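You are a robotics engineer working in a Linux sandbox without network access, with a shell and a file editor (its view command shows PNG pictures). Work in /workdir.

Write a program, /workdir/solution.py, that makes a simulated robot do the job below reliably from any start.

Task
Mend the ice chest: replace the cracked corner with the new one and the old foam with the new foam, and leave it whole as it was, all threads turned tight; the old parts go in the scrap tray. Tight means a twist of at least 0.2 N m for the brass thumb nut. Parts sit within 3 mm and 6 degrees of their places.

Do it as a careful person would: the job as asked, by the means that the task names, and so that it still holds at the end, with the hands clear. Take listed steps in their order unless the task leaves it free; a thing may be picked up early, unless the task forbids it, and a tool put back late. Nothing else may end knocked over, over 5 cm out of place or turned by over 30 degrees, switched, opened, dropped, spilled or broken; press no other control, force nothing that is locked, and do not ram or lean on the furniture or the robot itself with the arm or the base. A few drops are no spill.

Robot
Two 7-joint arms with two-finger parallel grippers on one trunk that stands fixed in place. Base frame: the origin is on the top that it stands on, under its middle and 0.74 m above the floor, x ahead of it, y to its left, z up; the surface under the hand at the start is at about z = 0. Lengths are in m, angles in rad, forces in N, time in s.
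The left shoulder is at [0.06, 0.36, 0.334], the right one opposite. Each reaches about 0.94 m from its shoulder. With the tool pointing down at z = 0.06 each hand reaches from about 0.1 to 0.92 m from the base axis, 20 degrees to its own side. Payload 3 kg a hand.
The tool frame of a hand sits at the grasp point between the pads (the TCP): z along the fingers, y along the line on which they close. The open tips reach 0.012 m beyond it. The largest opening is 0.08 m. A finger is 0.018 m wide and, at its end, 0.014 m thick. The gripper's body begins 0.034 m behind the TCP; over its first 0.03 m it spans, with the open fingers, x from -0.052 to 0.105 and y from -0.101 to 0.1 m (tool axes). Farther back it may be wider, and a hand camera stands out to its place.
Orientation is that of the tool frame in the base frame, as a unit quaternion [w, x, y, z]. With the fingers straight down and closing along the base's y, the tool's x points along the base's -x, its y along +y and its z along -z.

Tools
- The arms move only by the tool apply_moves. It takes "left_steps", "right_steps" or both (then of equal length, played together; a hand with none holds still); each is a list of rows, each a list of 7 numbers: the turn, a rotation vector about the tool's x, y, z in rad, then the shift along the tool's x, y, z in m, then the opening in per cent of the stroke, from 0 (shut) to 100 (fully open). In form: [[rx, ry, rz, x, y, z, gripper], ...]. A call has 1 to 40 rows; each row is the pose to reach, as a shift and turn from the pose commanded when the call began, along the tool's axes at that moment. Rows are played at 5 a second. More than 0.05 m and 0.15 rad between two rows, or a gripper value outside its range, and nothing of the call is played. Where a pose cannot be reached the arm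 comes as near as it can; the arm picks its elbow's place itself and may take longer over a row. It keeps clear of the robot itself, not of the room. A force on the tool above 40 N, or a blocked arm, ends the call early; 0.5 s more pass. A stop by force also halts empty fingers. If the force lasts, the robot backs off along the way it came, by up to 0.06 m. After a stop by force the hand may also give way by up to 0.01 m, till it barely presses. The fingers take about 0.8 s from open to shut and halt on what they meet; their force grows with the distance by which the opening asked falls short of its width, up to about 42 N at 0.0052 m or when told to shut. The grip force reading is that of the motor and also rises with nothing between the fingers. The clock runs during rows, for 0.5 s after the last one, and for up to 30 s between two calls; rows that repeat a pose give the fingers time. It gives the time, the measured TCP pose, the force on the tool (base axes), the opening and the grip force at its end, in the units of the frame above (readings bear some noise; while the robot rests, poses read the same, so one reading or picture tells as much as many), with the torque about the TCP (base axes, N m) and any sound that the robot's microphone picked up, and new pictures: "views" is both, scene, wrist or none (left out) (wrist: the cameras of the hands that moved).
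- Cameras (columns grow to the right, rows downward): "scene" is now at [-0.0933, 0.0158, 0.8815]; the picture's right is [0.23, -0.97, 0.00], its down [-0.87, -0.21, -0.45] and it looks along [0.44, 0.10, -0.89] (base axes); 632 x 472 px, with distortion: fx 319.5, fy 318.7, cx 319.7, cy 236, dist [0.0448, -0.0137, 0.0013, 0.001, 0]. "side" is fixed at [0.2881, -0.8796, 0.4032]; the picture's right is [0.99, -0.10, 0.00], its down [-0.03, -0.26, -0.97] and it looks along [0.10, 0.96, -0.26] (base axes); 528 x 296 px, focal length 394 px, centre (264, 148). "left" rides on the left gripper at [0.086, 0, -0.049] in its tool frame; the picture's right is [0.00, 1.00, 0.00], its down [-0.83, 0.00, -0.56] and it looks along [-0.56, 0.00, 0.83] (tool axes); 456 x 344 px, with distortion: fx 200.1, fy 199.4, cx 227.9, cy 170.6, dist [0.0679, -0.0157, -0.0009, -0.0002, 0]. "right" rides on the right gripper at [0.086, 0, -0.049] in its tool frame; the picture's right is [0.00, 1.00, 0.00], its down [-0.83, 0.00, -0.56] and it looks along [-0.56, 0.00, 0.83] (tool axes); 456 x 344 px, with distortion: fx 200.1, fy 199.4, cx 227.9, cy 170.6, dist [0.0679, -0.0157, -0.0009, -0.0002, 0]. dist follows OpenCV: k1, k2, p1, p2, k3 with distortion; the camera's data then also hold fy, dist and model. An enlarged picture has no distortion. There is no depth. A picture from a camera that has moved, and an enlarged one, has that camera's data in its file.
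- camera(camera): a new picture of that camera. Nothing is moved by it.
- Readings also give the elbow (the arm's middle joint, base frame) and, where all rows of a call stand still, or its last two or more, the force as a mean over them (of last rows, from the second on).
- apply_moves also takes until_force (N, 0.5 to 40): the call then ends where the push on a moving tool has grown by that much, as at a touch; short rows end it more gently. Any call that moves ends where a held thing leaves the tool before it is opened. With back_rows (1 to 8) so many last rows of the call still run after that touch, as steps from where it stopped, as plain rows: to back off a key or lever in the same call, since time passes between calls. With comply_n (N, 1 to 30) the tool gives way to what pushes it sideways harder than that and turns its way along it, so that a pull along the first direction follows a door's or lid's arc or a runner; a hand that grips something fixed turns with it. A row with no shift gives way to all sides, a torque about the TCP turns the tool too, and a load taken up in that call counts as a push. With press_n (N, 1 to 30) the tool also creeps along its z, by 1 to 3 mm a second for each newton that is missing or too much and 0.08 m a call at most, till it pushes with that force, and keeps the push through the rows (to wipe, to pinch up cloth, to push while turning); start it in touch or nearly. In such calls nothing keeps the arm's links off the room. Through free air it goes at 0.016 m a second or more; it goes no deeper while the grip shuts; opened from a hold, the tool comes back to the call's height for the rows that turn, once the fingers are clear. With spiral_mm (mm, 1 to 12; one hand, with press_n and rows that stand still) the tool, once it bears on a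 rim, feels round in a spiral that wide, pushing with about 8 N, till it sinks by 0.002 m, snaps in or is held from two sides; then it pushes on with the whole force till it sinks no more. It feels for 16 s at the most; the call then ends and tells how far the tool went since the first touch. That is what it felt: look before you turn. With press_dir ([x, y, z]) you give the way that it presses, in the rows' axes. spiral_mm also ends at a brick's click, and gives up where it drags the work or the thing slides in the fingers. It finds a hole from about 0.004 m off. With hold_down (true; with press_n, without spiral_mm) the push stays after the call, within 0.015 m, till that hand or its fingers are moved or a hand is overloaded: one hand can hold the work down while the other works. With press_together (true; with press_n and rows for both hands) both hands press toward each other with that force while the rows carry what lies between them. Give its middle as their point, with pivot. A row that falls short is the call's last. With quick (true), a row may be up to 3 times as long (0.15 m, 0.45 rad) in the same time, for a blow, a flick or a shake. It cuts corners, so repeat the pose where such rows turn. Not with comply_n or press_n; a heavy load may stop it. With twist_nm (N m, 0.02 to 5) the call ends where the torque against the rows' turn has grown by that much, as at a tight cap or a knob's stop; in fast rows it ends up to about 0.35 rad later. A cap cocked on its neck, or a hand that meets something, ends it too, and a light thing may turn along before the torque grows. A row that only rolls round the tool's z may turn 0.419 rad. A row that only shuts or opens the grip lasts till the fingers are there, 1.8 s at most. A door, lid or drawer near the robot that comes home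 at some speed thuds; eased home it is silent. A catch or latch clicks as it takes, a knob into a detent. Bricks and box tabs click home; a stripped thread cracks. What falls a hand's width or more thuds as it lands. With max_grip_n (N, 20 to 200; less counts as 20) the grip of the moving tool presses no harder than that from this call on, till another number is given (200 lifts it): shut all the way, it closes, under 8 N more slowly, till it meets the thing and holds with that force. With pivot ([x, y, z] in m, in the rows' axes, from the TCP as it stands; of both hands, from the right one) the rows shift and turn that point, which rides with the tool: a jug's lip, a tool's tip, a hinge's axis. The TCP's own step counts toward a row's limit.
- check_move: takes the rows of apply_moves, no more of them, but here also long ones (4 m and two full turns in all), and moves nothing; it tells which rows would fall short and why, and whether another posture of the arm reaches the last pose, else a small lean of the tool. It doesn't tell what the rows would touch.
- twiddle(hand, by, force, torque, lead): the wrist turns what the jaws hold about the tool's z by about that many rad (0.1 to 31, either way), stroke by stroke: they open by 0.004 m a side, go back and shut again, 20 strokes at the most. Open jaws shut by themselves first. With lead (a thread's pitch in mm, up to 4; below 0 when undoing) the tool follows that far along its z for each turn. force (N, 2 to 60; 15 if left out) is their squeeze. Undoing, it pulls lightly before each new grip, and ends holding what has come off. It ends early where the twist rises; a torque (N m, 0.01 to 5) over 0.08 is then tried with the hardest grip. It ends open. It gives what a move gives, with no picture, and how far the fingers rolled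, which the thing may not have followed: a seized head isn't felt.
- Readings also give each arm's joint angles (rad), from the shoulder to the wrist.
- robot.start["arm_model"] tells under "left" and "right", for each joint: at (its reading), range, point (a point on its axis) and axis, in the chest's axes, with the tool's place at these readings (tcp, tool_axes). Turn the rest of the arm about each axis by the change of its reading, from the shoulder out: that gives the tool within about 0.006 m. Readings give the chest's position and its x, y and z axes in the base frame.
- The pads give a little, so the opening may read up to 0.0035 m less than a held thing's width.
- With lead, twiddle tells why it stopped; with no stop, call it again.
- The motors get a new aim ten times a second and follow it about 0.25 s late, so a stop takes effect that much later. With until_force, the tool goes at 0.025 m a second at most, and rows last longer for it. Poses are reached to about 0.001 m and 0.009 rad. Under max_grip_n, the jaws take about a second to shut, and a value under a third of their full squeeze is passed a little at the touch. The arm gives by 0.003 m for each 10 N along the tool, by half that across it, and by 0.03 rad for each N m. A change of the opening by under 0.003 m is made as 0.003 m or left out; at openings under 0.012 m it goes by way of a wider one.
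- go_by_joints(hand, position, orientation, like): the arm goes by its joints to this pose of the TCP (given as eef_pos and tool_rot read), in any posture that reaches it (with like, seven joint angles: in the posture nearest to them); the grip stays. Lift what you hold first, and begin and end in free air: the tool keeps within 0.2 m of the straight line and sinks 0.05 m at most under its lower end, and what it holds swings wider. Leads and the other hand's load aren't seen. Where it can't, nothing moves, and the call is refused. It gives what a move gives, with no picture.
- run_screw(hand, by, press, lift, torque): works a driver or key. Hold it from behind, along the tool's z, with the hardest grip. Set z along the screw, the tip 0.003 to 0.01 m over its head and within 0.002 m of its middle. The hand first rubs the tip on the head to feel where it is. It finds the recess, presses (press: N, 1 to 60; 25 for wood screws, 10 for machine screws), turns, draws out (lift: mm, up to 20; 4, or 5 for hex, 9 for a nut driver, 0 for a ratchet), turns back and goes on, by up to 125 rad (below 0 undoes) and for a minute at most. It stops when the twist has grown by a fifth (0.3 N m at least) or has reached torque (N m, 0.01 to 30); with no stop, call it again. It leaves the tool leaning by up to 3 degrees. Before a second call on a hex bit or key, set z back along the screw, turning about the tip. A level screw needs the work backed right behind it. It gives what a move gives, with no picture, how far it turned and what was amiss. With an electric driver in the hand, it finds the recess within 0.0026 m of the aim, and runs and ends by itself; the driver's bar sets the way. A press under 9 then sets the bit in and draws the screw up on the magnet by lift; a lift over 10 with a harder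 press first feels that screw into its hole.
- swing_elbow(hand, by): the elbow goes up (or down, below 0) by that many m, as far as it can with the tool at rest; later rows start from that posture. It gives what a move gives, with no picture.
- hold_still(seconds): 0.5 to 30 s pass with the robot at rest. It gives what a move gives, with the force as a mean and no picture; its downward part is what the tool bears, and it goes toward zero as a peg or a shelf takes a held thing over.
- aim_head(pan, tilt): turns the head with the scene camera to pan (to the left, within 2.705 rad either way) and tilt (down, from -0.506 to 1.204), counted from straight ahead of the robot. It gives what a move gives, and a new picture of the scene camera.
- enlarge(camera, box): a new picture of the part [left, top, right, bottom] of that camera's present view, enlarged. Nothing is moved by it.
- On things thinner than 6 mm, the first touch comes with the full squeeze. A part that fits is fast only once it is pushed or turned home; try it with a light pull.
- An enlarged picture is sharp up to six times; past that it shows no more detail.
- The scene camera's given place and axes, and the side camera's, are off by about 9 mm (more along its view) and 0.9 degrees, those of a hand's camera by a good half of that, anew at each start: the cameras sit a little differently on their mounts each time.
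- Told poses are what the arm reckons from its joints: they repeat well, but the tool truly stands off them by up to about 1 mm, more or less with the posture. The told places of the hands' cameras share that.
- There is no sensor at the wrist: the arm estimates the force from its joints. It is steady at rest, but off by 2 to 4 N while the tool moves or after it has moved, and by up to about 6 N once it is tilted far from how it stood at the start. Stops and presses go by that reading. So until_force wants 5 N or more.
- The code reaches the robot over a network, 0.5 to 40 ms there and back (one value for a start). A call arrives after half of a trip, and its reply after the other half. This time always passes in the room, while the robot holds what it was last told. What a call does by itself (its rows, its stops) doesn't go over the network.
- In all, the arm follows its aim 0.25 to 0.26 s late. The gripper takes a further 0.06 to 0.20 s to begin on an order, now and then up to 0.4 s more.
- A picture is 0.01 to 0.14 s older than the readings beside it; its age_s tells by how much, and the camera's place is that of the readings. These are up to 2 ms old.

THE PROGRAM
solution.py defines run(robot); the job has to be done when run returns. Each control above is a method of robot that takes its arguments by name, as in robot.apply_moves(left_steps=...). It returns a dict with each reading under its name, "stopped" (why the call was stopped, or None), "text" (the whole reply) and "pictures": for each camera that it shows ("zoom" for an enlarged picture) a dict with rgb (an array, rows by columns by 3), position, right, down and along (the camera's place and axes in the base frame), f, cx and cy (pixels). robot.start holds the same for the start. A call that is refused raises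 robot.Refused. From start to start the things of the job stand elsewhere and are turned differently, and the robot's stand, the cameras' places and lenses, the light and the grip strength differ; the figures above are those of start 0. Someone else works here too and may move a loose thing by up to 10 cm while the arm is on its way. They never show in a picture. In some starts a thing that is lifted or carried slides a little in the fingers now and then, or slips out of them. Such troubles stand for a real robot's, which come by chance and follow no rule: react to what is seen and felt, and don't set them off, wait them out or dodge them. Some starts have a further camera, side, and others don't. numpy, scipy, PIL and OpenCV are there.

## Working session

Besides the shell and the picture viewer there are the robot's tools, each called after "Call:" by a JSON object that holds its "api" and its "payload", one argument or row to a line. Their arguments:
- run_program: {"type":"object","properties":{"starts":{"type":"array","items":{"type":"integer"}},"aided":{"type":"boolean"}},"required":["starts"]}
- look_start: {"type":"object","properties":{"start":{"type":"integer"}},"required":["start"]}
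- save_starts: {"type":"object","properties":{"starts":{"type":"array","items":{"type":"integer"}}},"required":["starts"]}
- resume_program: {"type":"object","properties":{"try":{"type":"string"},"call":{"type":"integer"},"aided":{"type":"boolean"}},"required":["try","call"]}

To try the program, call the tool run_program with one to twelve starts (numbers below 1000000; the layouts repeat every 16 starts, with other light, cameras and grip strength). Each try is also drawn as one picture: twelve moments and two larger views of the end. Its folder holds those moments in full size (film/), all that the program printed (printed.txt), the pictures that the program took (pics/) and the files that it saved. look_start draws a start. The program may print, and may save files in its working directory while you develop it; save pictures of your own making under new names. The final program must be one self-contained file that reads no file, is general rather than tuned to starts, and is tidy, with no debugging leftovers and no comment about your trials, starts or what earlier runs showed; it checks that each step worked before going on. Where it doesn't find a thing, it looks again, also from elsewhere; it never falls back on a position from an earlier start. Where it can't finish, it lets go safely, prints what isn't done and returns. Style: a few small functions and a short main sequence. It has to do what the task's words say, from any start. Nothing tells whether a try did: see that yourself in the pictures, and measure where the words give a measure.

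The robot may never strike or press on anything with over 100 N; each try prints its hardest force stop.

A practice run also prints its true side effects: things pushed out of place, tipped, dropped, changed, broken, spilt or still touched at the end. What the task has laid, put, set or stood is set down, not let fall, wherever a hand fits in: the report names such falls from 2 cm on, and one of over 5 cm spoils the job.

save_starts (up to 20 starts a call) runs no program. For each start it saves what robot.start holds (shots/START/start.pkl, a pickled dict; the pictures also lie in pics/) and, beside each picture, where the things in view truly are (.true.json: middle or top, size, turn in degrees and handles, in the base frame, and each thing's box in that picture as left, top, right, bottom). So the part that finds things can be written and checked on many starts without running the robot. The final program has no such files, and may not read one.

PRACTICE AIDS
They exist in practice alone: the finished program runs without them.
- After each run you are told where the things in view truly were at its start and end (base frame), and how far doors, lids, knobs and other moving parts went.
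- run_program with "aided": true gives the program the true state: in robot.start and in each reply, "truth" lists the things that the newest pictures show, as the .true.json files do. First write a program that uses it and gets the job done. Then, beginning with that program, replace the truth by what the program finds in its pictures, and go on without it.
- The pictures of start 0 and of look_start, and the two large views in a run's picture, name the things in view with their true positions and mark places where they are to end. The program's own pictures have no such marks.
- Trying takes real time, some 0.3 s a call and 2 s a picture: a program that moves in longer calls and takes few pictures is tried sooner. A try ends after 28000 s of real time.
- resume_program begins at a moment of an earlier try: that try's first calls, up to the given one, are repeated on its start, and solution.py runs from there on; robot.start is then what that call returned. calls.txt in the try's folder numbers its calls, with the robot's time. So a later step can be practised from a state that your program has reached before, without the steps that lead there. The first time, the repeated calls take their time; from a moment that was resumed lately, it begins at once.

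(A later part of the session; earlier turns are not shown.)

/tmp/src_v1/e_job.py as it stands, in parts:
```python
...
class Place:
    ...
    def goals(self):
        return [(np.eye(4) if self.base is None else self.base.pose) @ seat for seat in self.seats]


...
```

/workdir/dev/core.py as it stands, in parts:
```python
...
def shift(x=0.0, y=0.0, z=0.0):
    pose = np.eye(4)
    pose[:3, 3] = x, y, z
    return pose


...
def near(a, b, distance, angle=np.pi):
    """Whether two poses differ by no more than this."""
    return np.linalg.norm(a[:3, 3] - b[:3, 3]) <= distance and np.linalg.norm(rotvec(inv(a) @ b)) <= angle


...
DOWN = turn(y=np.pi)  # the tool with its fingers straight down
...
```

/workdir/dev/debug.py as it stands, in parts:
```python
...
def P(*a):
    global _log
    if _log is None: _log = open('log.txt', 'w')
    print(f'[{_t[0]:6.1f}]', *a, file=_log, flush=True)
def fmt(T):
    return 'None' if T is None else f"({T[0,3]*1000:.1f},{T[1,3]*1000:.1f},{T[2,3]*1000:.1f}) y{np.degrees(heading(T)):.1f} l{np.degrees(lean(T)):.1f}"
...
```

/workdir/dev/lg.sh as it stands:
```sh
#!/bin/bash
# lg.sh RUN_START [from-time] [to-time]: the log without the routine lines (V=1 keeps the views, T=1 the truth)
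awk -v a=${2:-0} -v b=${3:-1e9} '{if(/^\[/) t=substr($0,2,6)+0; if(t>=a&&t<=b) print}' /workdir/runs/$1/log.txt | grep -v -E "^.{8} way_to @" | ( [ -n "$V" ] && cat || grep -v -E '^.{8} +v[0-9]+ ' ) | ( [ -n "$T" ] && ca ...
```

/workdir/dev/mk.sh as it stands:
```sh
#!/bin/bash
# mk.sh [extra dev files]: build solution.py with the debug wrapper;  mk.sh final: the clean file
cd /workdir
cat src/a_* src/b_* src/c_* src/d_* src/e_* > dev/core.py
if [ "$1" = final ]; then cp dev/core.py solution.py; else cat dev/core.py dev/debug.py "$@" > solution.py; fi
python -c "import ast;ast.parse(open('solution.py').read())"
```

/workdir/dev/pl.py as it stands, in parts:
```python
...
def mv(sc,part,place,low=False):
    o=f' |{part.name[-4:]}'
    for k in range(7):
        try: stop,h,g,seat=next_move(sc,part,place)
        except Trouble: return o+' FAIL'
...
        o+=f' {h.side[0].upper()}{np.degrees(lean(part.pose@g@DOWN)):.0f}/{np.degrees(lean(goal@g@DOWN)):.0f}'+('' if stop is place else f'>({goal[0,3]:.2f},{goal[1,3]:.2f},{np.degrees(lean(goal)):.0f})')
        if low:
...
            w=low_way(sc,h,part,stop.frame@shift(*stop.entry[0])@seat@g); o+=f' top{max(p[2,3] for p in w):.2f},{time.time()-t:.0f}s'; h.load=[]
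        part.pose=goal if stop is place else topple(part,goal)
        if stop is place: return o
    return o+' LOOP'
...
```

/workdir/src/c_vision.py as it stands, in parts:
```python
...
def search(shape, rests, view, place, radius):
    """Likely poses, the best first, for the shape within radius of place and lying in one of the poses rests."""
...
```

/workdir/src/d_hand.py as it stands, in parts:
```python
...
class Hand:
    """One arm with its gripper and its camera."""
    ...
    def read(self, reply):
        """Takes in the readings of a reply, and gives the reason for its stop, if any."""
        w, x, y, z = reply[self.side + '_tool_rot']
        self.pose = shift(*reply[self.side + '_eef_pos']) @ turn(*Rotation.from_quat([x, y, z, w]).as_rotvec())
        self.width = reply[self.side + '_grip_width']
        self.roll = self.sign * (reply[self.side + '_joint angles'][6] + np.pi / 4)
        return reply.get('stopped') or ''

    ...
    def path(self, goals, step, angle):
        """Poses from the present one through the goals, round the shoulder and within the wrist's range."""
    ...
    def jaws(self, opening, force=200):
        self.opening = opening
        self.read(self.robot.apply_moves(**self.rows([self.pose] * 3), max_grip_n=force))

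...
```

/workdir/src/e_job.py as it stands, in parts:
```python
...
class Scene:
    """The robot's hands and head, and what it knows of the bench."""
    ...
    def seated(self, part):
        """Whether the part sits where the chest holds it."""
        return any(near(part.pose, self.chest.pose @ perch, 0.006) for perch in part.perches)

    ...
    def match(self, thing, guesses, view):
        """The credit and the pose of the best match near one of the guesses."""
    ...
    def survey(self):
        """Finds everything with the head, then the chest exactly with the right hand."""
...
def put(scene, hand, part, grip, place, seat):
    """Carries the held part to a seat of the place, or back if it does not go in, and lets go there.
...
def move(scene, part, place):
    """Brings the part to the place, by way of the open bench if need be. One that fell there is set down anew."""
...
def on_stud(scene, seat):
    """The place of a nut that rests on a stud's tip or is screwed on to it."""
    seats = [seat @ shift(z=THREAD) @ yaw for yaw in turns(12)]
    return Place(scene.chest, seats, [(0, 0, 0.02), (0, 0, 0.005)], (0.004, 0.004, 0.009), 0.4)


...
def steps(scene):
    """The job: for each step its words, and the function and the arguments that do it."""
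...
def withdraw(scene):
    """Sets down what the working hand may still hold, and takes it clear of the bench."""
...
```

```bash
cd /workdir && cat > dev/x_drops.py <<'EOF'

_armed = [None]; _rng = [None]; _drops = collections.Counter(); DROPS_PER_STEP = 2
_low_way = low_way
def low_way(scene, hand, part, goal):
    if _drops[_step[0]] < DROPS_PER_STEP and _rng[0].random() < 0.6: _armed[0] = part
    return _low_way(scene, hand, part, goal)
_go = Hand.go
def go(self, *goals, **k):
    part, _armed[0] = _armed[0], None
    if part is None or near(self.pose, goals[-1], 0.05): return _go(self, *goals, **k)
    _drops[_step[0]] += 1; rng = _rng[0]
    poses = self.path(goals, 0.04, 0.11) + [goals[-1]] * 2
    n = min(len(poses) - 2, 17); at = int(rng.integers(1, min(5, n) + 1) if rng.random() < 0.6 else rng.integers(1, n + 1))
    rows = self.rows(poses[:at + 2]); key = self.side + '_steps'
    for row in rows[key][at:]: row[6] = min(0.08, (0.05 if part.soft else self.width + 0.008)) / 0.0008
    self.read(self.robot.apply_moves(**rows)); self.jaws(0); self.jaws(0)
    P(f'DROP {part.name} step {_step[0]} row {at}/{len(poses)} at {fmt(poses[at] @ DOWN)} width {self.width}')
    return False
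Hand.go = go
def dev_run(robot):
    _rng[0] = np.random.default_rng(int(abs(robot.start['pictures']['scene']['rgb'][::7, ::7].sum())))
    scene = Scene(robot); scene.survey()
    for words, action, part, where in steps(scene):
        try:
            if words.startswith('tighten'):
                _step[0] += 1; move(scene, part, on_stud(scene, where))
            else: action(scene, part, where)
            P('STEP OK', words)
        except (Trouble, robot.Refused) as trouble:
            P('STEP FAILED', words, trouble); print('failed:', words, '|', trouble); withdraw(scene)
            if part.pose is None: part.pose = shift(0.3, -0.9)
            if _step[0] in (0, 1, 2, 3, 4) and scene.seated(part): break
    withdraw(scene)
EOF
dev/mk.sh dev/x_drops.py; sed -i 's/try: stop,h,g,seat=next_move(sc,part,place)/try: stop,h,g,seat=way_to(sc,part,place) or way_to(sc,part,open_bench(sc,part))/' dev/pl.py; cat dev/pl.py | sed -n 1,60p; cd dev; OMP_NUM_THREADS=1 timeout 500 python pl.py 4 10 2>&1 | tail -30
```

```text
import sys; sys.path.insert(0,'/workdir/dev')
from tools import *
from core import *
import core
class Fake:
    Refused=KeyError
    def __init__(s,st): s.start=st
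    def aim_head(s,**k): return s.start
Hand.reaches=lambda *a: True
Scene.bring_out=lambda s,h: h
def setup(L):
    st=load(f'/workdir/shots/{L}/start.pkl'); sc=Scene(Fake(st))
    tr=json.load(open(glob.glob(f'/workdir/shots/{L}/pics/*scene.true.json')[0])); d={t['name']:t for t in tr['things']}
    T=lambda n: shift(*d[n]['centre'][:2])@turn(z=np.radians(d[n]['yaw']))
    sc.note(sc.chest,T('ice chest')@shift(y=0.0035)); sc.tray.pose=T('scrap tray'); sc.new_foam.pose=T('new foam')
    sc.new_corner.pose=T('new corner')@sc.new_corner.rests[7 if d['new corner']['centre'][2]>0.03 else 1]
    sy=sc.new_corner.pose[1,3]-0.045 if d['new corner']['centre'][2]>0.03 else {0:-0.12,1:-0.235,4:-0.135,7:-0.2,8:-0.235,10:-0.105,12:-0.135,13:-0.235,14:-0.235,15:-0.24}[L]
    sc.stand.pose=shift(sc.new_corner.pose[0,3] if d['new corner']['centre'][2]>0.03 else 0.33,sy)@turn(z=-np.pi/2)
    sc.furniture.append((LEAFLET,shift(*sc.tray.pose[:2,3]))); sc.right.roll=sc.left.roll=0
    return sc
def topple(part,goal):
    up=goal[2,:3]; rests=part.rests[1:7] if part.shape is CORNER else part.rests
    ups=[r[2,:3] for r in rests]
    if part.shape is FOAM: ups=[np.array(u,float) for u in ((0,0,1),(0,0,-1),(1,0,0),(-1,0,0),(0,1,0),(0,-1,0))]
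    if part.shape in (NUT,BAR): ups=[np.array(u,float) for u in ((0,0,1),(0,0,-1),(0,1,0),(0,-1,0))]+([np.array([*up[:2],0])/(np.linalg.norm(up[:2])+1e-9)] if part.shape is NUT else [])
    def tall(u): return np.max(-(part.shape.corners-(part.shape.heart-(0,0,0.004*(part.shape is CORNER))))@u)
    def climb(u): return max(tall((up*(1-a)+u*a)/(np.linalg.norm(up*(1-a)+u*a)+1e-9)) for a in np.linspace(0,1,12))-tall(up)
    u=min(ups,key=lambda u:round(climb(u)/0.0007)-0.4*(u@up)); w=goal[:3,:3]@u; ax=np.cross(w,[0,0,1]); a=np.arctan2(np.linalg.norm(ax),w[2])
    R=turn(*(ax/(np.linalg.norm(ax)+1e-9)*a))@goal; R[:3,3]=0; m=carry(goal,part.shape.middle)
    return shift(m[0],m[1])@part.shape.resting(R)
def mv(sc,part,place,low=False):
    o=f' |{part.name[-4:]}'
    for k in range(7):
        try: stop,h,g,seat=way_to(sc,part,place) or way_to(sc,part,open_bench(sc,part))
        except Trouble: return o+' FAIL'
        goal=stop.frame@seat; o+=' ~'*(not any(np.allclose(g,x) for x in part.grips))
        o+=f' {h.side[0].upper()}{np.degrees(lean(part.pose@g@DOWN)):.0f}/{np.degrees(lean(goal@g@DOWN)):.0f}'+('' if stop is place else f'>({goal[0,3]:.2f},{goal[1,3]:.2f},{np.degrees(lean(goal)):.0f})')
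        if low:
            h.pose,h.width,h.load=part.pose@g,part.opening(g)-0.013,[(part.shape,inv(g))]; part.pose=None; t=time.time()
            w=low_way(sc,h,part,stop.frame@shift(*stop.entry[0])@seat@g); o+=f' top{max(p[2,3] for p in w):.2f},{time.time()-t:.0f}s'; h.load=[]
        part.pose=goal if stop is place else topple(part,goal)
        if stop is place: return o
    return o+' LOOP'
if __name__=='__main__':
  for L in map(int,sys.argv[1:]):
    sc=setup(L); o=f'{L:2d}'; t0=time.time()
    for w,f,part,place in steps(sc): o+=mv(sc,part,place if f is move else on_stud(sc,place),L<2)
    print(o,f'{time.time()-t0:.0f}s',flush=True)
 4 | nut R0/0 | nut R0/0 | bar R0/0 |rner R0/0 |foam R0/0 |foam R15/15 |rner R16/15 | bar R0/0 | nut R0/0 | nut R0/0 5s
10 | nut R0/0 | nut R0/0 | bar R0/0 |rner R0/0 |foam R0/0 |foam R0/0 |rner R23/0 | bar R0/0 | nut R0/0 | nut R0/0 4s
```

Call:
{"api": "run_program", "payload": {
  "starts": [192,193,194,196,197,199,200,202,204,205,206,207],
  "aided": true
}}

```text
start 192: the program ran to its end; ended at 1134 s after 552 calls; force stops 0; side effects: none; picture: runs/015_start192/film.png
truly, at the start (base frame, m): ice chest middle [0.406, 0.22, 0.089], turned -95.0 degrees; new corner middle [0.127, -0.001, 0.016], turned -6.0 degrees; new foam middle [0.22, 0.151, 0.028], turned -117.0 degrees; clamp bar middle [0.373, 0.148, 0.16], turned -50.0 degrees; brass thumb nut middle [0.344, 0.182, 0.17], turned -95.0 degrees; brass thumb nut middle [0.401, 0.114, 0.17], turned -95.0 degrees; cracked corner middle [0.35, 0.128, 0.152], turned -95.0 degrees; corner scrap top [0.45, -0.116, 0.004], turned -86.0 degrees; chest leaflet middle [0.642, -0.175, 0.133], turned -88.0 degrees; scrap tray middle [0.45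, -0.116, 0.015], turned -86.0 degrees
truly, at the end (base frame, m): ice chest middle [0.402, 0.217, 0.089], turned -95.0 degrees; new corner middle [0.345, 0.126, 0.152], turned -95.0 degrees; new foam middle [0.331, 0.113, 0.144], turned -5.0 degrees; clamp bar middle [0.369, 0.146, 0.16], turned -50.0 degrees; brass thumb nut middle [0.341, 0.179, 0.176], turned -123.0 degrees; brass thumb nut middle [0.397, 0.111, 0.17], turned 12.0 degrees; cracked corner middle [0.449, -0.059, 0.02], turned -134.0 degrees; old foam middle [0.453, -0.164, 0.032], turned -86.0 degrees; corner scrap top [0.45, -0.116, 0.004], turned -86.0 degrees

start 193: the program ran to its end; ended at 2416 s after 1605 calls; force stops 0; side effects: corner piece old was dropped, not set down; picture: runs/015_start193/film.png
truly, at the start (base frame, m): ice chest middle [0.218, 0.125, 0.089], turned -59.0 degrees; new corner middle [0.18, -0.26, 0.016], turned 101.0 degrees; new foam middle [0.42, 0.169, 0.028], turned 121.0 degrees; clamp bar middle [0.233, 0.047, 0.16], turned -14.0 degrees; brass thumb nut middle [0.191, 0.058, 0.17], turned -59.0 degrees; brass thumb nut middle [0.276, 0.036, 0.17], turned -59.0 degrees; cracked corner middle [0.226, 0.017, 0.152], turned -59.0 degrees; corner scrap top [0.443, -0.232, 0.004], turned -87.0 degrees; chest leaflet middle [0.637, -0.188, 0.133], turned -90.0 degrees; scrap tray middle [0.443, -0.232, 0.015], turned -87.0 degrees
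truly, at the end (base frame, m): ice chest middle [0.217, 0.123, 0.089], turned -59.0 degrees; new corner middle [0.154, -0.286, 0.016], turned 131.0 degrees; new foam middle [0.221, -0.003, 0.144], turned -149.0 degrees; clamp bar middle [0.23, 0.087, 0.157], turned -88.0 degrees; brass thumb nut middle [0.19, 0.056, 0.176], turned -108.0 degrees; brass thumb nut middle [0.275, 0.034, 0.176], turned -132.0 degrees; cracked corner middle [0.425, -0.287, 0.053], turned 160.0 degrees; old foam middle [0.441, -0.182, 0.024], turned -134.0 degrees; corner scrap top [0.443, -0.232, 0.004], turned -87.0 degrees
failed: scrap the cracked corner | no hand gets at the cracked corner
failed: fit the new corner | the new corner does not get to its place
failed: put the bar back | no hand gets at the clamp bar

start 194: the program ran to its end; ended at 97 s after 57 calls; force stops 0; side effects: none; picture: runs/015_start194/film.png
truly, at the start (base frame, m): ice chest middle [0.314, 0.116, 0.089], turned -29.0 degrees; new corner middle [0.343, -0.177, 0.039], turned -90.0 degrees; new foam middle [0.214, -0.098, 0.028], turned 112.0 degrees; clamp bar middle [0.367, 0.056, 0.16], turned 16.0 degrees; brass thumb nut middle [0.325, 0.044, 0.17], turned -29.0 degrees; brass thumb nut middle [0.41, 0.068, 0.17], turned -29.0 degrees; cracked corner middle [0.376, 0.027, 0.152], turned -29.0 degrees; corner scrap top [0.46, -0.22, 0.004], turned -90.0 degrees; chest leaflet middle [0.641, -0.24, 0.133], turned -92.0 degrees; scrap tray middle [0.46, -0.22, 0.015], turned -90.0 degrees
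truly, at the end (base frame, m): ice chest middle [0.314, 0.116, 0.089], turned -29.0 degrees; new corner middle [0.343, -0.177, 0.039], turned -90.0 degrees; new foam middle [0.214, -0.098, 0.028], turned 112.0 degrees; clamp bar middle [0.367, 0.056, 0.16], turned 16.0 degrees; brass thumb nut middle [0.325, 0.044, 0.17], turned -29.0 degrees; brass thumb nut middle [0.41, 0.068, 0.17], turned -29.0 degrees; cracked corner middle [0.376, 0.027, 0.152], turned -29.0 degrees; corner scrap top [0.46, -0.22, 0.004], turned -90.0 degrees
failed: take the first nut off | no hand gets at the thumb nut

start 196: the program ran to its end; ended at 1186 s after 532 calls; force stops 0; side effects: corner piece old was dropped, not set down; picture: runs/015_start196/film.png
truly, at the start (base frame, m): ice chest middle [0.279, 0.24, 0.089], turned -98.0 degrees; new corner middle [0.195, -0.016, 0.016], turned -69.0 degrees; new foam middle [0.222, -0.167, 0.028], turned -20.0 degrees; clamp bar middle [0.243, 0.17, 0.16], turned -53.0 degrees; brass thumb nut middle [0.216, 0.205, 0.17], turned -98.0 degrees; brass thumb nut middle [0.269, 0.135, 0.17], turned -98.0 degrees; cracked corner middle [0.218, 0.151, 0.152], turned -98.0 degrees; corner scrap top [0.459, -0.142, 0.004], turned -89.0 degrees; chest leaflet middle [0.639, -0.096, 0.133], turned -90.0 degrees; scrap tray middle [0.459, -0.142, 0.015], turned -89.0 degrees
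truly, at the end (base frame, m): ice chest middle [0.276, 0.234, 0.089], turned -99.0 degrees; new corner middle [0.214, 0.147, 0.152], turned -99.0 degrees; new foam middle [0.198, 0.135, 0.144], turned -99.0 degrees; clamp bar middle [0.247, 0.199, 0.157], turned -39.0 degrees; brass thumb nut middle [0.212, 0.199, 0.176], turned 160.0 degrees; brass thumb nut middle [0.265, 0.129, 0.176], turned 63.0 degrees; cracked corner middle [0.269, -0.212, 0.039], turned -167.0 degrees; old foam middle [0.456, -0.085, 0.032], turned -88.0 degrees; corner scrap top [0.459, -0.142, 0.004], turned -89.0 degrees
failed: take the bar off | no hand gets at the clamp bar
failed: scrap the cracked corner | the cracked corner does not get to its place
failed: put the bar back | no hand gets at the clamp bar

start 197: the program ran to its end; ended at 1658 s after 879 calls; force stops 0; side effects: none; picture: runs/015_start197/film.png
truly, at the start (base frame, m): ice chest middle [0.367, 0.17, 0.089], turned -115.0 degrees; new corner middle [0.343, -0.077, 0.039], turned -90.0 degrees; new foam middle [0.251, -0.096, 0.028], turned -170.0 degrees; clamp bar middle [0.311, 0.114, 0.16], turned -70.0 degrees; brass thumb nut middle [0.296, 0.155, 0.17], turned -115.0 degrees; brass thumb nut middle [0.326, 0.072, 0.17], turned -115.0 degrees; cracked corner middle [0.283, 0.103, 0.152], turned -115.0 degrees; corner scrap top [0.46, -0.12, 0.004], turned -90.0 degrees; chest leaflet middle [0.647, -0.079, 0.133], turned -90.0 degrees; scrap tray middle [0.46, -0.12, 0.015], turned -90.0 degrees
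truly, at the end (base frame, m): ice chest middle [0.365, 0.167, 0.089], turned -115.0 degrees; new corner middle [0.294, 0.081, 0.152], turned -94.0 degrees; new foam middle [0.313, -0.011, 0.02], turned -156.0 degrees; clamp bar middle [0.386, 0.2, 0.157], turned -35.0 degrees; brass thumb nut middle [0.295, 0.152, 0.161], turned 20.0 degrees; brass thumb nut middle [0.394, 0.149, 0.158], turned 88.0 degrees; cracked corner middle [0.467, -0.072, 0.02], turned -177.0 degrees; old foam middle [0.461, -0.166, 0.024], turned 135.0 degrees; corner scrap top [0.46, -0.12, 0.004], turned -90.0 degrees
failed: fit the new foam | no hand gets at the new foam
failed: fit the new corner | the new corner cannot be found
failed: put the bar back | no hand gets at the clamp bar
failed: tighten the first nut | the thumb nut does not get to its place
failed: tighten the second nut | the thumb nut does not get to its place

start 199: the program ran to its end; ended at 1069 s after 616 calls; force stops 0; side effects: none; picture: runs/015_start199/film.png
truly, at the start (base frame, m): ice chest middle [0.335, 0.203, 0.089], turned -105.0 degrees; new corner middle [0.119, -0.073, 0.016], turned 41.0 degrees; new foam middle [0.292, -0.02, 0.028], turned 92.0 degrees; clamp bar middle [0.29, 0.137, 0.16], turned -60.0 degrees; brass thumb nut middle [0.268, 0.175, 0.17], turned -105.0 degrees; brass thumb nut middle [0.312, 0.099, 0.17], turned -105.0 degrees; cracked corner middle [0.264, 0.122, 0.152], turned -105.0 degrees; corner scrap top [0.451, -0.193, 0.004], turned -92.0 degrees; chest leaflet middle [0.642, -0.152, 0.133], turned -89.0 degrees; scrap tray middle [0.451, -0.193, 0.015], turned -92.0 degrees
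truly, at the end (base frame, m): ice chest middle [0.332, 0.198, 0.089], turned -104.0 degrees; new corner middle [0.261, 0.116, 0.152], turned -103.0 degrees; new foam middle [0.307, -0.084, 0.027], turned -38.0 degrees; clamp bar middle [0.308, 0.166, 0.157], turned -44.0 degrees; brass thumb nut middle [0.298, 0.194, 0.165], turned 120.0 degrees; brass thumb nut middle [0.31, 0.094, 0.176], turned -14.0 degrees; cracked corner middle [0.466, -0.142, 0.02], turned -136.0 degrees; old foam middle [0.45, -0.242, 0.024], turned 95.0 degrees; corner scrap top [0.451, -0.193, 0.004], turned -92.0 degrees
failed: take the bar off | no hand gets at the clamp bar
failed: fit the new foam | the new foam does not get to its place
failed: put the bar back | no hand gets at the clamp bar
failed: tighten the first nut | no hand gets at the thumb nut

start 200: the program ran to its end; ended at 1153 s after 629 calls; force stops 0; side effects: none; picture: runs/015_start200/film.png
truly, at the start (base frame, m): ice chest middle [0.231, 0.145, 0.089], turned -99.0 degrees; new corner middle [0.187, -0.191, 0.016], turned 117.0 degrees; new foam middle [0.468, 0.027, 0.028], turned 149.0 degrees; clamp bar middle [0.193, 0.075, 0.16], turned -54.0 degrees; brass thumb nut middle [0.167, 0.111, 0.17], turned -99.0 degrees; brass thumb nut middle [0.218, 0.04, 0.17], turned -99.0 degrees; cracked corner middle [0.168, 0.057, 0.152], turned -99.0 degrees; corner scrap top [0.46, -0.22, 0.004], turned -90.0 degrees; chest leaflet middle [0.636, -0.19, 0.133], turned -90.0 degrees; scrap tray middle [0.46, -0.22, 0.015], turned -90.0 degrees
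truly, at the end (base frame, m): ice chest middle [0.23, 0.143, 0.089], turned -99.0 degrees; new corner middle [0.168, 0.056, 0.152], turned -99.0 degrees; new foam middle [0.152, 0.044, 0.144], turned 171.0 degrees; clamp bar middle [0.243, 0.188, 0.157], turned -8.0 degrees; brass thumb nut middle [0.166, 0.109, 0.161], turned 162.0 degrees; brass thumb nut middle [0.218, 0.038, 0.176], turned -175.0 degrees; cracked corner middle [0.475, -0.17, 0.02], turned -133.0 degrees; old foam middle [0.462, -0.271, 0.032], turned 135.0 degrees; corner scrap top [0.46, -0.22, 0.004], turned -90.0 degrees
failed: put the bar back | no hand gets at the clamp bar
failed: tighten the first nut | the thumb nut does not get to its place

start 202: the program ran to its end; ended at 1356 s after 688 calls; force stops 0; side effects: corner piece old was dropped, not set down; picture: runs/015_start202/film.png
truly, at the start (base frame, m): ice chest middle [0.293, 0.342, 0.089], turned -94.0 degrees; new corner middle [0.312, 0.055, 0.016], turned 76.0 degrees; new foam middle [0.444, 0.149, 0.028], turned -32.0 degrees; clamp bar middle [0.261, 0.269, 0.16], turned -49.0 degrees; brass thumb nut middle [0.232, 0.303, 0.17], turned -94.0 degrees; brass thumb nut middle [0.29, 0.236, 0.17], turned -94.0 degrees; cracked corner middle [0.238, 0.249, 0.152], turned -94.0 degrees; corner scrap top [0.458, -0.105, 0.004], turned -90.0 degrees; chest leaflet middle [0.64, -0.083, 0.133], turned -92.0 degrees; scrap tray middle [0.458, -0.105, 0.015], turned -90.0 degrees
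truly, at the end (base frame, m): ice chest middle [0.291, 0.34, 0.089], turned -94.0 degrees; new corner middle [0.234, 0.247, 0.152], turned -95.0 degrees; new foam middle [0.22, 0.235, 0.144], turned -95.0 degrees; clamp bar middle [0.162, -0.008, 0.005], turned -64.0 degrees; brass thumb nut middle [0.23, 0.301, 0.176], turned -74.0 degrees; brass thumb nut middle [0.287, 0.234, 0.176], turned -17.0 degrees; cracked corner middle [0.401, 0.117, 0.025], turned 138.0 degrees; old foam middle [0.457, -0.054, 0.032], turned -90.0 degrees; corner scrap top [0.458, -0.105, 0.004], turned -90.0 degrees
failed: take the bar off | no hand gets at the clamp bar
failed: scrap the cracked corner | no hand gets at the cracked corner
failed: put the bar back | no hand gets at the clamp bar

start 204: the program ran to its end; ended at 2061 s after 1372 calls; force stops 0; side effects: none; picture: runs/015_start204/film.png
truly, at the start (base frame, m): ice chest middle [0.286, 0.2, 0.089], turned -124.0 degrees; new corner middle [0.224, -0.117, 0.016], turned -9.0 degrees; new foam middle [0.123, -0.018, 0.028], turned 12.0 degrees; clamp bar middle [0.222, 0.152, 0.16], turned -79.0 degrees; brass thumb nut middle [0.213, 0.195, 0.17], turned -124.0 degrees; brass thumb nut middle [0.231, 0.109, 0.17], turned -124.0 degrees; cracked corner middle [0.192, 0.146, 0.152], turned -124.0 degrees; corner scrap top [0.452, -0.143, 0.004], turned -96.0 degrees; chest leaflet middle [0.649, -0.13, 0.133], turned -89.0 degrees; scrap tray middle [0.452, -0.143, 0.015], turned -96.0 degrees
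truly, at the end (base frame, m): ice chest middle [0.283, 0.192, 0.089], turned -122.0 degrees; new corner middle [0.15, -0.072, 0.026], turned -99.0 degrees; new foam middle [0.173, 0.132, 0.144], turned -32.0 degrees; clamp bar middle [0.222, 0.143, 0.16], turned -77.0 degrees; brass thumb nut middle [0.211, 0.186, 0.176], turned 104.0 degrees; brass thumb nut middle [0.231, 0.1, 0.17], turned 132.0 degrees; cracked corner middle [0.36, 0.122, 0.177], turned 97.0 degrees; old foam middle [0.454, -0.094, 0.032], turned 174.0 degrees; corner scrap top [0.452, -0.143, 0.004], turned -96.0 degrees
failed: scrap the cracked corner | the cracked corner cannot be found
failed: fit the new corner | the new corner does not get to its place

start 205: the program ran to its end; ended at 1720 s after 1199 calls; force stops 0; side effects: corner piece old was dropped, not set down; picture: runs/015_start205/film.png
truly, at the start (base frame, m): ice chest middle [0.346, 0.132, 0.089], turned -47.0 degrees; new corner middle [0.255, -0.241, 0.016], turned 178.0 degrees; new foam middle [0.135, -0.125, 0.028], turned 129.0 degrees; clamp bar middle [0.378, 0.059, 0.16], turned -2.0 degrees; brass thumb nut middle [0.334, 0.061, 0.17], turned -47.0 degrees; brass thumb nut middle [0.422, 0.058, 0.17], turned -47.0 degrees; cracked corner middle [0.377, 0.029, 0.152], turned -47.0 degrees; corner scrap top [0.444, -0.216, 0.004], turned -91.0 degrees; chest leaflet middle [0.642, -0.28, 0.133], turned -88.0 degrees; scrap tray middle [0.444, -0.216, 0.015], turned -91.0 degrees
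truly, at the end (base frame, m): ice chest middle [0.343, 0.132, 0.089], turned -47.0 degrees; new corner middle [0.169, -0.132, 0.039], turned -95.0 degrees; new foam middle [0.373, 0.01, 0.144], turned 133.0 degrees; clamp bar middle [0.354, 0.172, 0.157], turned -119.0 degrees; brass thumb nut middle [0.331, 0.06, 0.176], turned -12.0 degrees; brass thumb nut middle [0.369, 0.15, 0.158], turned 43.0 degrees; cracked corner middle [0.455, 0.006, 0.016], turned -51.0 degrees; old foam middle [0.445, -0.168, 0.032], turned -92.0 degrees; corner scrap top [0.444, -0.216, 0.004], turned -91.0 degrees
failed: scrap the cracked corner | no hand gets at the cracked corner
failed: fit the new corner | the new corner does not get to its place
failed: put the bar back | no hand gets at the clamp bar
failed: tighten the second nut | the thumb nut does not get to its place

start 206: the program ran to its end; ended at 555 s after 159 calls; force stops 0; side effects: corner nut1 on the floor; picture: runs/015_start206/film.png
truly, at the start (base frame, m): ice chest middle [0.318, 0.167, 0.089], turned -103.0 degrees; new corner middle [0.138, -0.044, 0.016], turned -5.0 degrees; new foam middle [0.304, -0.079, 0.028], turned -113.0 degrees; clamp bar middle [0.275, 0.1, 0.16], turned -58.0 degrees; brass thumb nut middle [0.252, 0.138, 0.17], turned -103.0 degrees; brass thumb nut middle [0.298, 0.063, 0.17], turned -103.0 degrees; cracked corner middle [0.249, 0.084, 0.152], turned -103.0 degrees; corner scrap top [0.443, -0.215, 0.004], turned -88.0 degrees; chest leaflet middle [0.644, -0.242, 0.133], turned -89.0 degrees; scrap tray middle [0.443, -0.215, 0.015], turned -88.0 degrees
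truly, at the end (base frame, m): ice chest middle [0.315, 0.159, 0.089], turned -102.0 degrees; new corner middle [0.138, -0.044, 0.016], turned -5.0 degrees; new foam middle [0.304, -0.079, 0.028], turned -113.0 degrees; clamp bar middle [0.274, 0.091, 0.16], turned -57.0 degrees; brass thumb nut middle [0.288, 0.159, 0.158], turned -17.0 degrees; brass thumb nut middle [-0.12, -0.315, -0.734], turned 112.0 degrees; cracked corner middle [0.248, 0.074, 0.152], turned -102.0 degrees; corner scrap top [0.443, -0.215, 0.004], turned -88.0 degrees
failed: take the second nut off | no hand gets at the thumb nut
failed: take the bar off | no hand gets at the clamp bar

start 207: the program ran to its end; ended at 1585 s after 975 calls; force stops 0; side effects: corner foam old is still touched; corner piece old was dropped, not set down; picture: runs/015_start207/film.png
truly, at the start (base frame, m): ice chest middle [0.154, 0.1, 0.089], turned -89.0 degrees; new corner middle [0.365, -0.047, 0.016], turned 168.0 degrees; new foam middle [0.12, -0.137, 0.028], turned -151.0 degrees; clamp bar middle [0.128, 0.025, 0.16], turned -44.0 degrees; brass thumb nut middle [0.097, 0.056, 0.17], turned -89.0 degrees; brass thumb nut middle [0.16, -0.006, 0.17], turned -89.0 degrees; cracked corner middle [0.107, 0.003, 0.152], turned -89.0 degrees; corner scrap top [0.445, -0.278, 0.004], turned -98.0 degrees; chest leaflet middle [0.644, -0.223, 0.133], turned -89.0 degrees; scrap tray middle [0.445, -0.278, 0.015], turned -98.0 degrees; lid liner middle [0.355, -0.498, 0.016], turned 0.0 degrees; short foam block middle [0.475, -0.615, 0.015], turned 0.0 degrees
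truly, at the end (base frame, m): ice chest middle [0.157, 0.099, 0.089], turned -89.0 degrees; new corner middle [0.11, 0.001, 0.152], turned -88.0 degrees; new foam middle [0.098, -0.012, 0.144], turned 93.0 degrees; clamp bar middle [0.132, 0.023, 0.16], turned -44.0 degrees; brass thumb nut middle [0.1, 0.054, 0.176], turned -105.0 degrees; brass thumb nut middle [0.164, -0.007, 0.176], turned 47.0 degrees; cracked corner middle [0.066, -0.059, 0.016], turned -18.0 degrees; old foam middle [0.028, -0.063, 0.056], turned 108.0 degrees; corner scrap top [0.445, -0.278, 0.004], turned -98.0 degrees
failed: scrap the cracked corner | no hand gets at the cracked corner
failed: scrap the old foam | no hand gets at the old foam
```

```bash
cd /workdir && cat > dev/eps.py <<'EOF'
import sys,re,glob
# one line per event of interest
for run in sys.argv[1:]:
    print('==',run); L=open(f'/workdir/runs/{run}/log.txt').read().split('\n'); o=''; want=None
    for l in L:
        m=re.match(r'\[\s*([\d.]+)\]\s+(.*)',l)
        if not m: continue
        t,s=float(m[1]),m[2]
        if s.startswith('DROP'):
            name=s[5:s.index(' step')]; o+=f'\n  {t:.0f} DROP {name[-6:]} {s.split("row ")[1].split(" at")[0]}'; want=name
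        elif s.startswith('put ->'):
            p=re.search(r'\(([^)]*)\) y(\S+) l(\S+)',s); o+=f' put({",".join(str(round(float(x))) for x in p[1].split(","))} l{float(p[3]):.0f})' if p else ' put?'
        elif s.startswith('take -> False'): o+=' x'
        elif s.startswith('lower -> False'): o+=' L!'
        elif 'left the tool' in s: o+=' SLIP'
        elif s.startswith('plan -> none'): o+=' -'
        elif s.startswith('plan ->'): o+=' '+s[8].upper()+'~'*('loose' in s)+'r'*('RELAY' in s)
        elif s.startswith('STEP OK'): o+=f' OK'
        elif s.startswith('STEP FAILED'): o+=f' FAILED@{t:.0f}[{s[-28:]}]'
        elif s.startswith('move ===='): o+=f'\n{t:.0f} {s[10:s.index(" from")][-10:]}:'
        elif s.startswith('spot -> False'): o+=' ?'
    print(re.sub(r'\n\d+ [^\n]*: [RL] put\([^)]*\) OK(?=\n|$)','',o))
EOF
python dev/eps.py $(ls runs | grep ^015) | cut -c1-420
```

```text
== 015_start192

290 thumb nut: R
  490 DROP mb nut 2/30 put(420,155,152 l0) R put(435,210,152 l0) OK
512 clamp bar: R
  523 DROP mp bar 1/13 put(369,145,155 l0) R put(410,263,152 l0) OK
560 old foam: R
  581 DROP d foam 2/24 put(330,98,124 l28) R x R put(452,-163,4 l0) OK
607 new foam: R x R
  629 DROP w foam 1/26 put(220,152,0 l0) R
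  642 DROP w foam 5/24 put(243,148,0 l0) R put(331,114,117 l0) OK
668 new corner: R
  686 DROP corner 1/24 put(141,104,25 l180) - Lr x - Rr
  810 DROP corner 5/18 put(144,44,25 l180) - Lr put(146,-11,34 l90) - Rr put(188,-31,24 l22) R put(330,114,153 l0) OK
974 thumb nut: R
  987 DROP mb nut 5/8 put(341,180,170 l0) R put(340,179,170 l0) OK
1042 thumb nut: R
  1053 DROP mb nut 1/10 put(435,210,152 l0) R
  1067 DROP mb nut 5/10 put(408,137,152 l0) - - R~r x - - R~r x - - R~r put(137,103,1 l0) R put(397,112,164 l1) OK
== 015_start193

527 clamp bar: R
  539 DROP mp bar 2/27 put(237,54,155 l1) R
  554 DROP mp bar 1/25 put(237,54,155 l1) R put(200,166,152 l0) OK
576 ked corner: R
  592 DROP corner 5/21 ? ? put(356,193,33 l90) - R~ ? ? x L ? ? ? ? ? ? ? ? ? ? ? ? ? ? x - R~ ? ? ? ? ? ? ? ? ? ? ? ? ? ? ? ? ? ? x - R~ ? ? ? x - - - - FAILED@1698[d gets at the cracked corner]
1726 old foam: R
  1751 DROP d foam 5/22 put(516,66,20 l90) - R~
  1778 DROP d foam 1/19 put(528,59,20 l90) R put(442,-210,25 l90) OK
1806 new foam: R
  1826 DROP w foam 8/23 put(374,205,20 l90) - Lr put(489,278,21 l90) - Rr put(482,281,21 l91) - Rr put(438,277,21 l90) - Rr put(445,303,20 l90) - Rr put(455,286,20 l91) - Rr
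  1993 DROP w foam 2/12 put(510,319,20 l90) - Rr put(524,261,21 l90) - Rr put(518,275,0 l0) R put(221,-3,116 l0) OK
2065 new corner: L
  2102 DROP corner 3/40 ? put(167,-261,32 l22) - - L~r x L x - - L~r x - - L~r x - - L~r x - - L~r x - - L~r x - - L~r x - - L~r x - - L~r x - - L~r x - - L~r x - - L~r x FAILED@2283[er does not get to its place]
2297 clamp bar: R
  2322 DROP mp bar 12/26 ? put(231,88,149 l4) - - - FAILED@2337[o hand gets at the clamp bar]
2352 thumb nut: R x R put(190,56,170 l0) OK
== 015_start194

82 thumb nut: - - FAILED@82[o hand gets at the thumb nut]
== 015_start196

313 thumb nut: R
  507 DROP mb nut 1/33 put(265,129,170 l0) R put(307,225,152 l0) OK
576 clamp bar: R SLIP put(242,198,152 l0) - R~ x - - - - FAILED@592[o hand gets at the clamp bar]
606 ked corner: R
  631 DROP corner 5/25 ? ? ? ? put(255,-215,24 l90) R x R x R x R x R x R x R x R x R x R x R x R x R x FAILED@772[er does not get to its place]
818 new foam: R x - Lr put(486,421,20 l91) - Lr
  916 DROP w foam 4/30 put(534,420,20 l90) - Lr put(511,397,20 l89) - Lr
  957 DROP w foam 2/27 put(522,424,20 l90) - Lr put(526,458,0 l0) L put(197,136,117 l0) OK
1018 new corner: R x R put(197,135,153 l0) OK
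1086 clamp bar: - - - FAILED@1086[o hand gets at the clamp bar]
1129 thumb nut: R SLIP
  1141 DROP mb nut 5/10 put(300,203,152 l0) R
  1155 DROP mb nut 3/9 put(285,176,159 l2) R put(264,129,170 l0) OK
== 015_start197

117 thumb nut: R
  324 DROP mb nut 4/36 put(343,155,152 l0) R put(339,175,152 l0) OK
574 old foam: R
  598 DROP d foam 13/24 put(472,-138,24 l90) R put(481,-146,24 l91) OK
629 new foam: R x R
  653 DROP w foam 5/19 put(288,-20,16 l87) - - - FAILED@653[no hand gets at the new foam]
669 new corner: R
  694 DROP corner 15/21 ? ? ? ? ? ? ? ? ? ? ? ? ? ? ? ? ? ? ? FAILED@1232[e new corner cannot be found]
1273 clamp bar: R
  1298 DROP mp bar 2/12 put(338,207,182 l106) - - R~r x - - - FAILED@1308[o hand gets at the clamp bar]
1331 thumb nut: R x R x R x R x R x R
  1388 DROP mb nut 2/9 put(325,171,152 l0) R
  1403 DROP mb nut 5/13 put(313,164,152 l0) R put(294,154,152 l0) R SLIP put(294,153,155 l1) R put(294,154,152 l0) R put(294,154,152 l0) R put(293,154,152 l0) R put(294,154,152 l0) R put(293,154,152 l0) FAILED@1526[ut does not get to its place]
1541 thumb nut: R x R x R x R x R x R x R x R x R x R x R x R x R x R x FAILED@1645[ut does not get to its place]
== 015_start199

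279 thumb nut: R
  476 DROP mb nut 16/33 put(339,144,152 l0) R put(364,184,152 l0) OK
497 clamp bar: R
  509 DROP mp bar 4/13 put(307,164,150 l13) - - - - FAILED@509[o hand gets at the clamp bar]
567 old foam: R
  586 DROP d foam 3/30 put(66,120,0 l0) R
  618 DROP d foam 10/38 put(214,-103,20 l90) L put(422,-240,25 l90) OK
691 new foam: R x R
  735 DROP w foam 4/18 put(325,-64,21 l77) - Rr x - Rr x - Rr x - Rr x - Rr x - Rr x - Rr x - Rr x - Rr x - Rr x - Rr x - Rr x FAILED@811[am does not get to its place]
880 clamp bar: - - - FAILED@880[o hand gets at the clamp bar]
893 thumb nut: R
  916 DROP mb nut 4/14 put(296,191,164 l90) - - R~r ? x - - R~r ? x - - - FAILED@1003[o hand gets at the thumb nut]
1013 thumb nut: R
  1038 DROP mb nut 4/10 put(334,134,161 l1) R put(310,93,170 l0) OK
== 015_start200

505 clamp bar: R
  517 DROP mp bar 1/13 put(191,75,154 l7) R
  531 DROP mp bar 12/14 ? put(243,188,151 l5) - - OK
544 ked corner: R SLIP
  574 DROP corner 15/27 ? ? ? put(150,32,168 l22) R put(457,-169,28 l22) OK
658 old foam: R
  681 DROP d foam 15/31 put(362,-79,0 l0) R put(463,-270,4 l1) OK
736 new corner: L
  798 DROP corner 3/33 put(211,-195,25 l22) L put(154,45,153 l0) OK
830 clamp bar: - - - FAILED@830[o hand gets at the clamp bar]
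845 thumb nut: R
  868 DROP mb nut 4/8 put(195,124,152 l0) R
  882 DROP mb nut 1/12 put(195,124,152 l0) R put(166,112,152 l0) R put(166,111,152 l0) R put(166,112,152 l0) R put(166,109,156 l2) R put(164,112,154 l8) R put(165,112,152 l0) R put(166,111,152 l0) R put(166,111,152 l0) R put(166,112,152 l0) R put(166,109,156 l2) R put(166,110,156 l1) R put(166,111,152 l0) FAILED@1098[ut does not get to its place]
== 015_start202

529 clamp bar: R
  541 DROP mp bar 4/13 put(287,289,160 l90) - - - R~r put(132,-1,8 l75) - - - R~r put(187,-42,8 l78) - - - R~r
  611 DROP mp bar 8/10 put(167,-2,-6 l24) - - - - FAILED@611[o hand gets at the clamp bar]
630 ked corner: R
  656 DROP corner 3/28 put(379,116,27 l179) - - - - FAILED@656[d gets at the cracked corner]
681 old foam: R
  710 DROP d foam 4/28 put(250,222,152 l0) R
  726 DROP d foam 1/25 put(253,223,152 l0) R put(456,-54,4 l0) OK
755 new foam: R x R
  775 DROP w foam 1/23 put(452,161,0 l0) R
  787 DROP w foam 4/23 put(431,173,0 l0) R put(221,235,116 l0) OK
811 new corner: R x R
  841 DROP corner 4/40 put(192,99,25 l180) - Rr x - Lr put(162,-168,25 l180) - Rr
  996 DROP corner 4/30 put(137,-73,32 l81) - Rr x - Lr SLIP ? put(177,-137,24 l90) - Lr put(202,-147,25 l23) R put(220,235,153 l0) OK
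1218 clamp bar: - - - FAILED@1218[o hand gets at the clamp bar]
1231 thumb nut: R
  1256 DROP mb nut 2/9 put(241,315,154 l8) R put(230,301,170 l0) OK
1280 thumb nut: R
  1293 DROP mb nut 3/10 put(299,271,152 l0) R x R
  1312 DROP mb nut 1/15 put(299,272,152 l0) R SLIP put(285,272,152 l0) R put(287,234,170 l0) OK
== 015_start204

83 thumb nut: R
  290 DROP mb nut 10/33 put(231,204,164 l90) - - - L~r ? x R x R x R put(260,207,152 l0) OK
437 thumb nut: R
  635 DROP mb nut 3/33 put(278,122,152 l0) R put(310,169,152 l0) OK
679 ked corner: R
  692 DROP corner 7/25 ? ? ? ? ? ? ? ? ? ? ? ? ? ? ? ? ? ? ? FAILED@1115[acked corner cannot be found]
1212 new corner: R
  1226 DROP corner 5/29 put(237,-172,24 l90) - - R~r
  1275 DROP corner 4/18 put(266,-244,25 l180) - Lr put(266,-247,26 l178) - Lr put(153,-175,34 l90) - Lr put(148,-92,34 l90) - - R~r x - - R~r x - - R~r x - - R~r x - - R~r x - - R~r x - - R~r x - - R~r x - - R~r x FAILED@1905[er does not get to its place]
1918 clamp bar: R
  1941 DROP mp bar 4/12 put(274,192,163 l4) R
  1960 DROP mp bar 5/9 put(237,156,152 l0) R put(222,143,157 l0) OK
1995 thumb nut: R ? x R
  2026 DROP mb nut 4/10 put(261,127,152 l0) R put(231,100,164 l1) OK
== 015_start205

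73 thumb nut: R
  263 DROP mb nut 1/33 ? put(330,56,170 l0) R put(326,104,151 l0) OK
337 thumb nut: R
  527 DROP mb nut 3/24 ? put(426,86,152 l0) R put(371,144,152 l0) OK
580 ked corner: R
  596 DROP corner 8/20 put(443,-45,24 l22) - R~ x - R~ x - R~ x - R~ x - - - - FAILED@638[d gets at the cracked corner]
712 new corner: L
  773 DROP corner 3/33 put(223,-193,26 l89) - Lr
  801 DROP corner 4/35 ? put(148,-160,25 l180) - Rr put(143,-160,27 l180) - Rr put(139,-159,26 l179) - Rr ? put(181,-37,33 l90) - - R~r x - - R~r x - Lr x - Lr x - Lr x - Lr x - Lr x - Rr put(158,-68,25 l90) - - R~r put(180,-126,24 l90) FAILED@1485[er does not get to its place]
1498 clamp bar: R
  1520 DROP mp bar 3/26 put(322,147,151 l4) - - L~r
  1568 DROP mp bar 3/23 put(73,-451,7 l78) - - - FAILED@1568[o hand gets at the clamp bar]
1617 thumb nut: R x R x R x R x R x R x R x R x R x R x R x R x R x R x FAILED@1707[ut does not get to its place]
== 015_start206

82 thumb nut: R
  268 DROP mb nut 2/35 put(283,156,152 l0) R put(288,167,152 l0) OK
292 thumb nut: R
  497 DROP mb nut 4/27 put(299,101,164 l90) - - - R~r
  520 DROP mb nut 3/32 ? put(330,-77,13 l85) - - - - FAILED@530[o hand gets at the thumb nut]
555 clamp bar: - - FAILED@555[o hand gets at the clamp bar]
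== 015_start207

352 thumb nut: R
  538 DROP mb nut 12/35 put(172,31,152 l0) R put(190,95,152 l0) OK
564 clamp bar: R
  576 DROP mp bar 1/13 put(129,23,155 l6) R put(159,144,152 l0) OK
592 ked corner: R
  607 DROP corner 2/31 ? ? put(66,-67,33 l10) - R~ x - R~ x - R~ x - - - - FAILED@683[d gets at the cracked corner]
713 old foam: R
  741 DROP d foam 5/32 ? ? ? ? ? put(94,-12,116 l0) R ? x R ? ? ? ? ? x R ? x R ? x R ? ? x - - - - FAILED@1138[no hand gets at the old foam]
1148 new foam: - - L~r ? x - Rr
  1243 DROP w foam 6/29 put(244,-128,20 l90) - Lr put(444,174,21 l91) - Rr
  1333 DROP w foam 3/20 ? put(502,48,20 l90) - Rr put(524,151,0 l0) R put(97,-12,116 l0) OK
1396 new corner: R
  1410 DROP corner 3/29 put(401,-51,25 l22) R put(96,-12,153 l0) OK
1464 thumb nut: R
  1476 DROP mb nut 5/8 put(98,55,170 l0) R put(100,55,170 l0) OK
1536 thumb nut: R
  1549 DROP mb nut 5/10 put(173,14,152 l0) R put(164,-6,170 l0) OK
```

```bash
cd /workdir && V=1 dev/lg.sh 015_start194 | tail -32 | cut -c1-220
```

```text
[ 22.2] v7 WHOLE cr 0.52 sh 0.52 len 1.180 tint 0.57 (592.1,-179.5,-2.7) y88.4 l0.7
[ 22.2] v7 WHOLE cr 0.55 sh 0.55 len 1.225 tint 0.52 (590.9,-182.5,-1.2) y-92.8 l2.1
[ 22.2] spot -> True ice chest head (343.0,107.5,0.0) y-29.4 l0.0 cpu17
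[ 22.2] v8 TRAY cr 0.62 sh 0.62 len 1.322 tint 0.63 (493.3,-244.0,0.0) y89.9 l0.0
[ 22.2] v8 TRAY cr 0.79 sh 0.79 len 1.707 tint 0.60 (476.5,-238.2,22.6) y89.6 l1.8
[ 22.2] v9 TRAY cr 0.30 sh 0.35 len 0.781 tint 0.10 (94.7,113.7,0.0) y-103.9 l0.0
[ 22.2] spot -> True scrap tray head (491.6,-244.4,0.0) y-90.4 l0.0 
[ 22.2] v10 STAND cr 0.53 sh 0.53 len 0.624 tint 0.63 (358.1,-279.8,0.0) y91.2 l0.0
[ 22.2] v10 STAND cr 0.55 sh 0.55 len 0.639 tint 0.65 (361.3,-279.3,-4.1) y91.1 l2.5
[ 22.2] v10 STAND cr 0.62 sh 0.62 len 0.713 tint 0.68 (349.8,-255.8,17.1) y-89.6 l1.5
[ 22.2] v11 STAND cr 0.49 sh 0.49 len 0.575 tint 0.57 (357.5,-217.6,0.0) y-89.8 l0.0
[ 22.2] v11 STAND cr 0.53 sh 0.53 len 0.622 tint 0.58 (363.8,-220.6,-11.6) y-90.7 l2.5
[ 22.2] v12 STAND cr 0.44 sh 0.44 len 0.522 tint 0.73 (-7.0,-13.2,0.0) y-159.8 l0.0
[ 22.2] v12 STAND cr 0.45 sh 0.45 len 0.536 tint 0.72 (-7.8,-13.0,10.7) y-160.1 l0.2
[ 22.2] v13 STAND cr 0.43 sh 0.43 len 0.517 tint 0.32 (291.5,504.5,0.0) y64.3 l0.0
[ 22.2] v14 STAND cr 0.41 sh 0.41 len 0.491 tint 0.35 (654.6,-288.0,0.0) y78.5 l0.0
[ 22.2] v14 STAND cr 0.47 sh 0.47 len 0.552 tint 0.35 (683.5,-296.0,-33.3) y80.3 l1.8
[ 22.2] v15 STAND cr 0.04 sh 0.75 len 0.018 tint 0.19 (284.4,168.6,0.0) y66.4 l0.0
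[ 22.2] spot -> True stand head (358.4,-261.6,-0.0) y-89.6 l0.0 cpu9
[ 22.2] v16 FOAM cr 0.00 sh 0.00 len 0.000 tint 0.00 (407.2,-3.7,116.0) y-29.4 l0.0
[ 22.2] v17 FOAM cr 0.71 sh 0.71 len 0.174 tint 0.60 (236.4,-117.0,0.0) y-67.6 l0.0
[ 22.2] v17 FOAM cr 0.97 sh 0.97 len 0.238 tint 0.59 (231.1,-115.1,14.2) y-68.6 l0.4
[ 22.2] spot -> True new foam head (231.1,-115.1,14.2) y-68.6 l0.4 
[ 22.2] v18 CORNER cr 0.63 sh 0.78 len 0.166 tint 0.15 (410.7,-8.3,152.0) y-30.6 l0.0
[ 22.2] v18 CORNER cr 0.76 sh 0.76 len 0.355 tint 0.29 (392.9,-6.7,177.2) y-29.2 l0.9
[ 22.2] spot -> True new corner head (392.9,-6.7,177.2) y-29.2 l0.9 
[ 82.0] calibrate -> right True [ 0.7398 -1.0578 4.3388] [ 0.13 -0.4258 0.123 ] chest (315.6,119.6,0.0) y-29.2 l0.0 cpu5
[ 82.0] move ==== thumb nut from (324.2,44.8,164.0) y-29.2 l0.0 | chest: (43.9,-61.1,164.0) y0.0 l0.0
[ 82.0] plan -> none 
[ 82.0] plan -> none 
[ 82.0] STEP FAILED take the first nut off no hand gets at the thumb nut
[ 97.3] END
```

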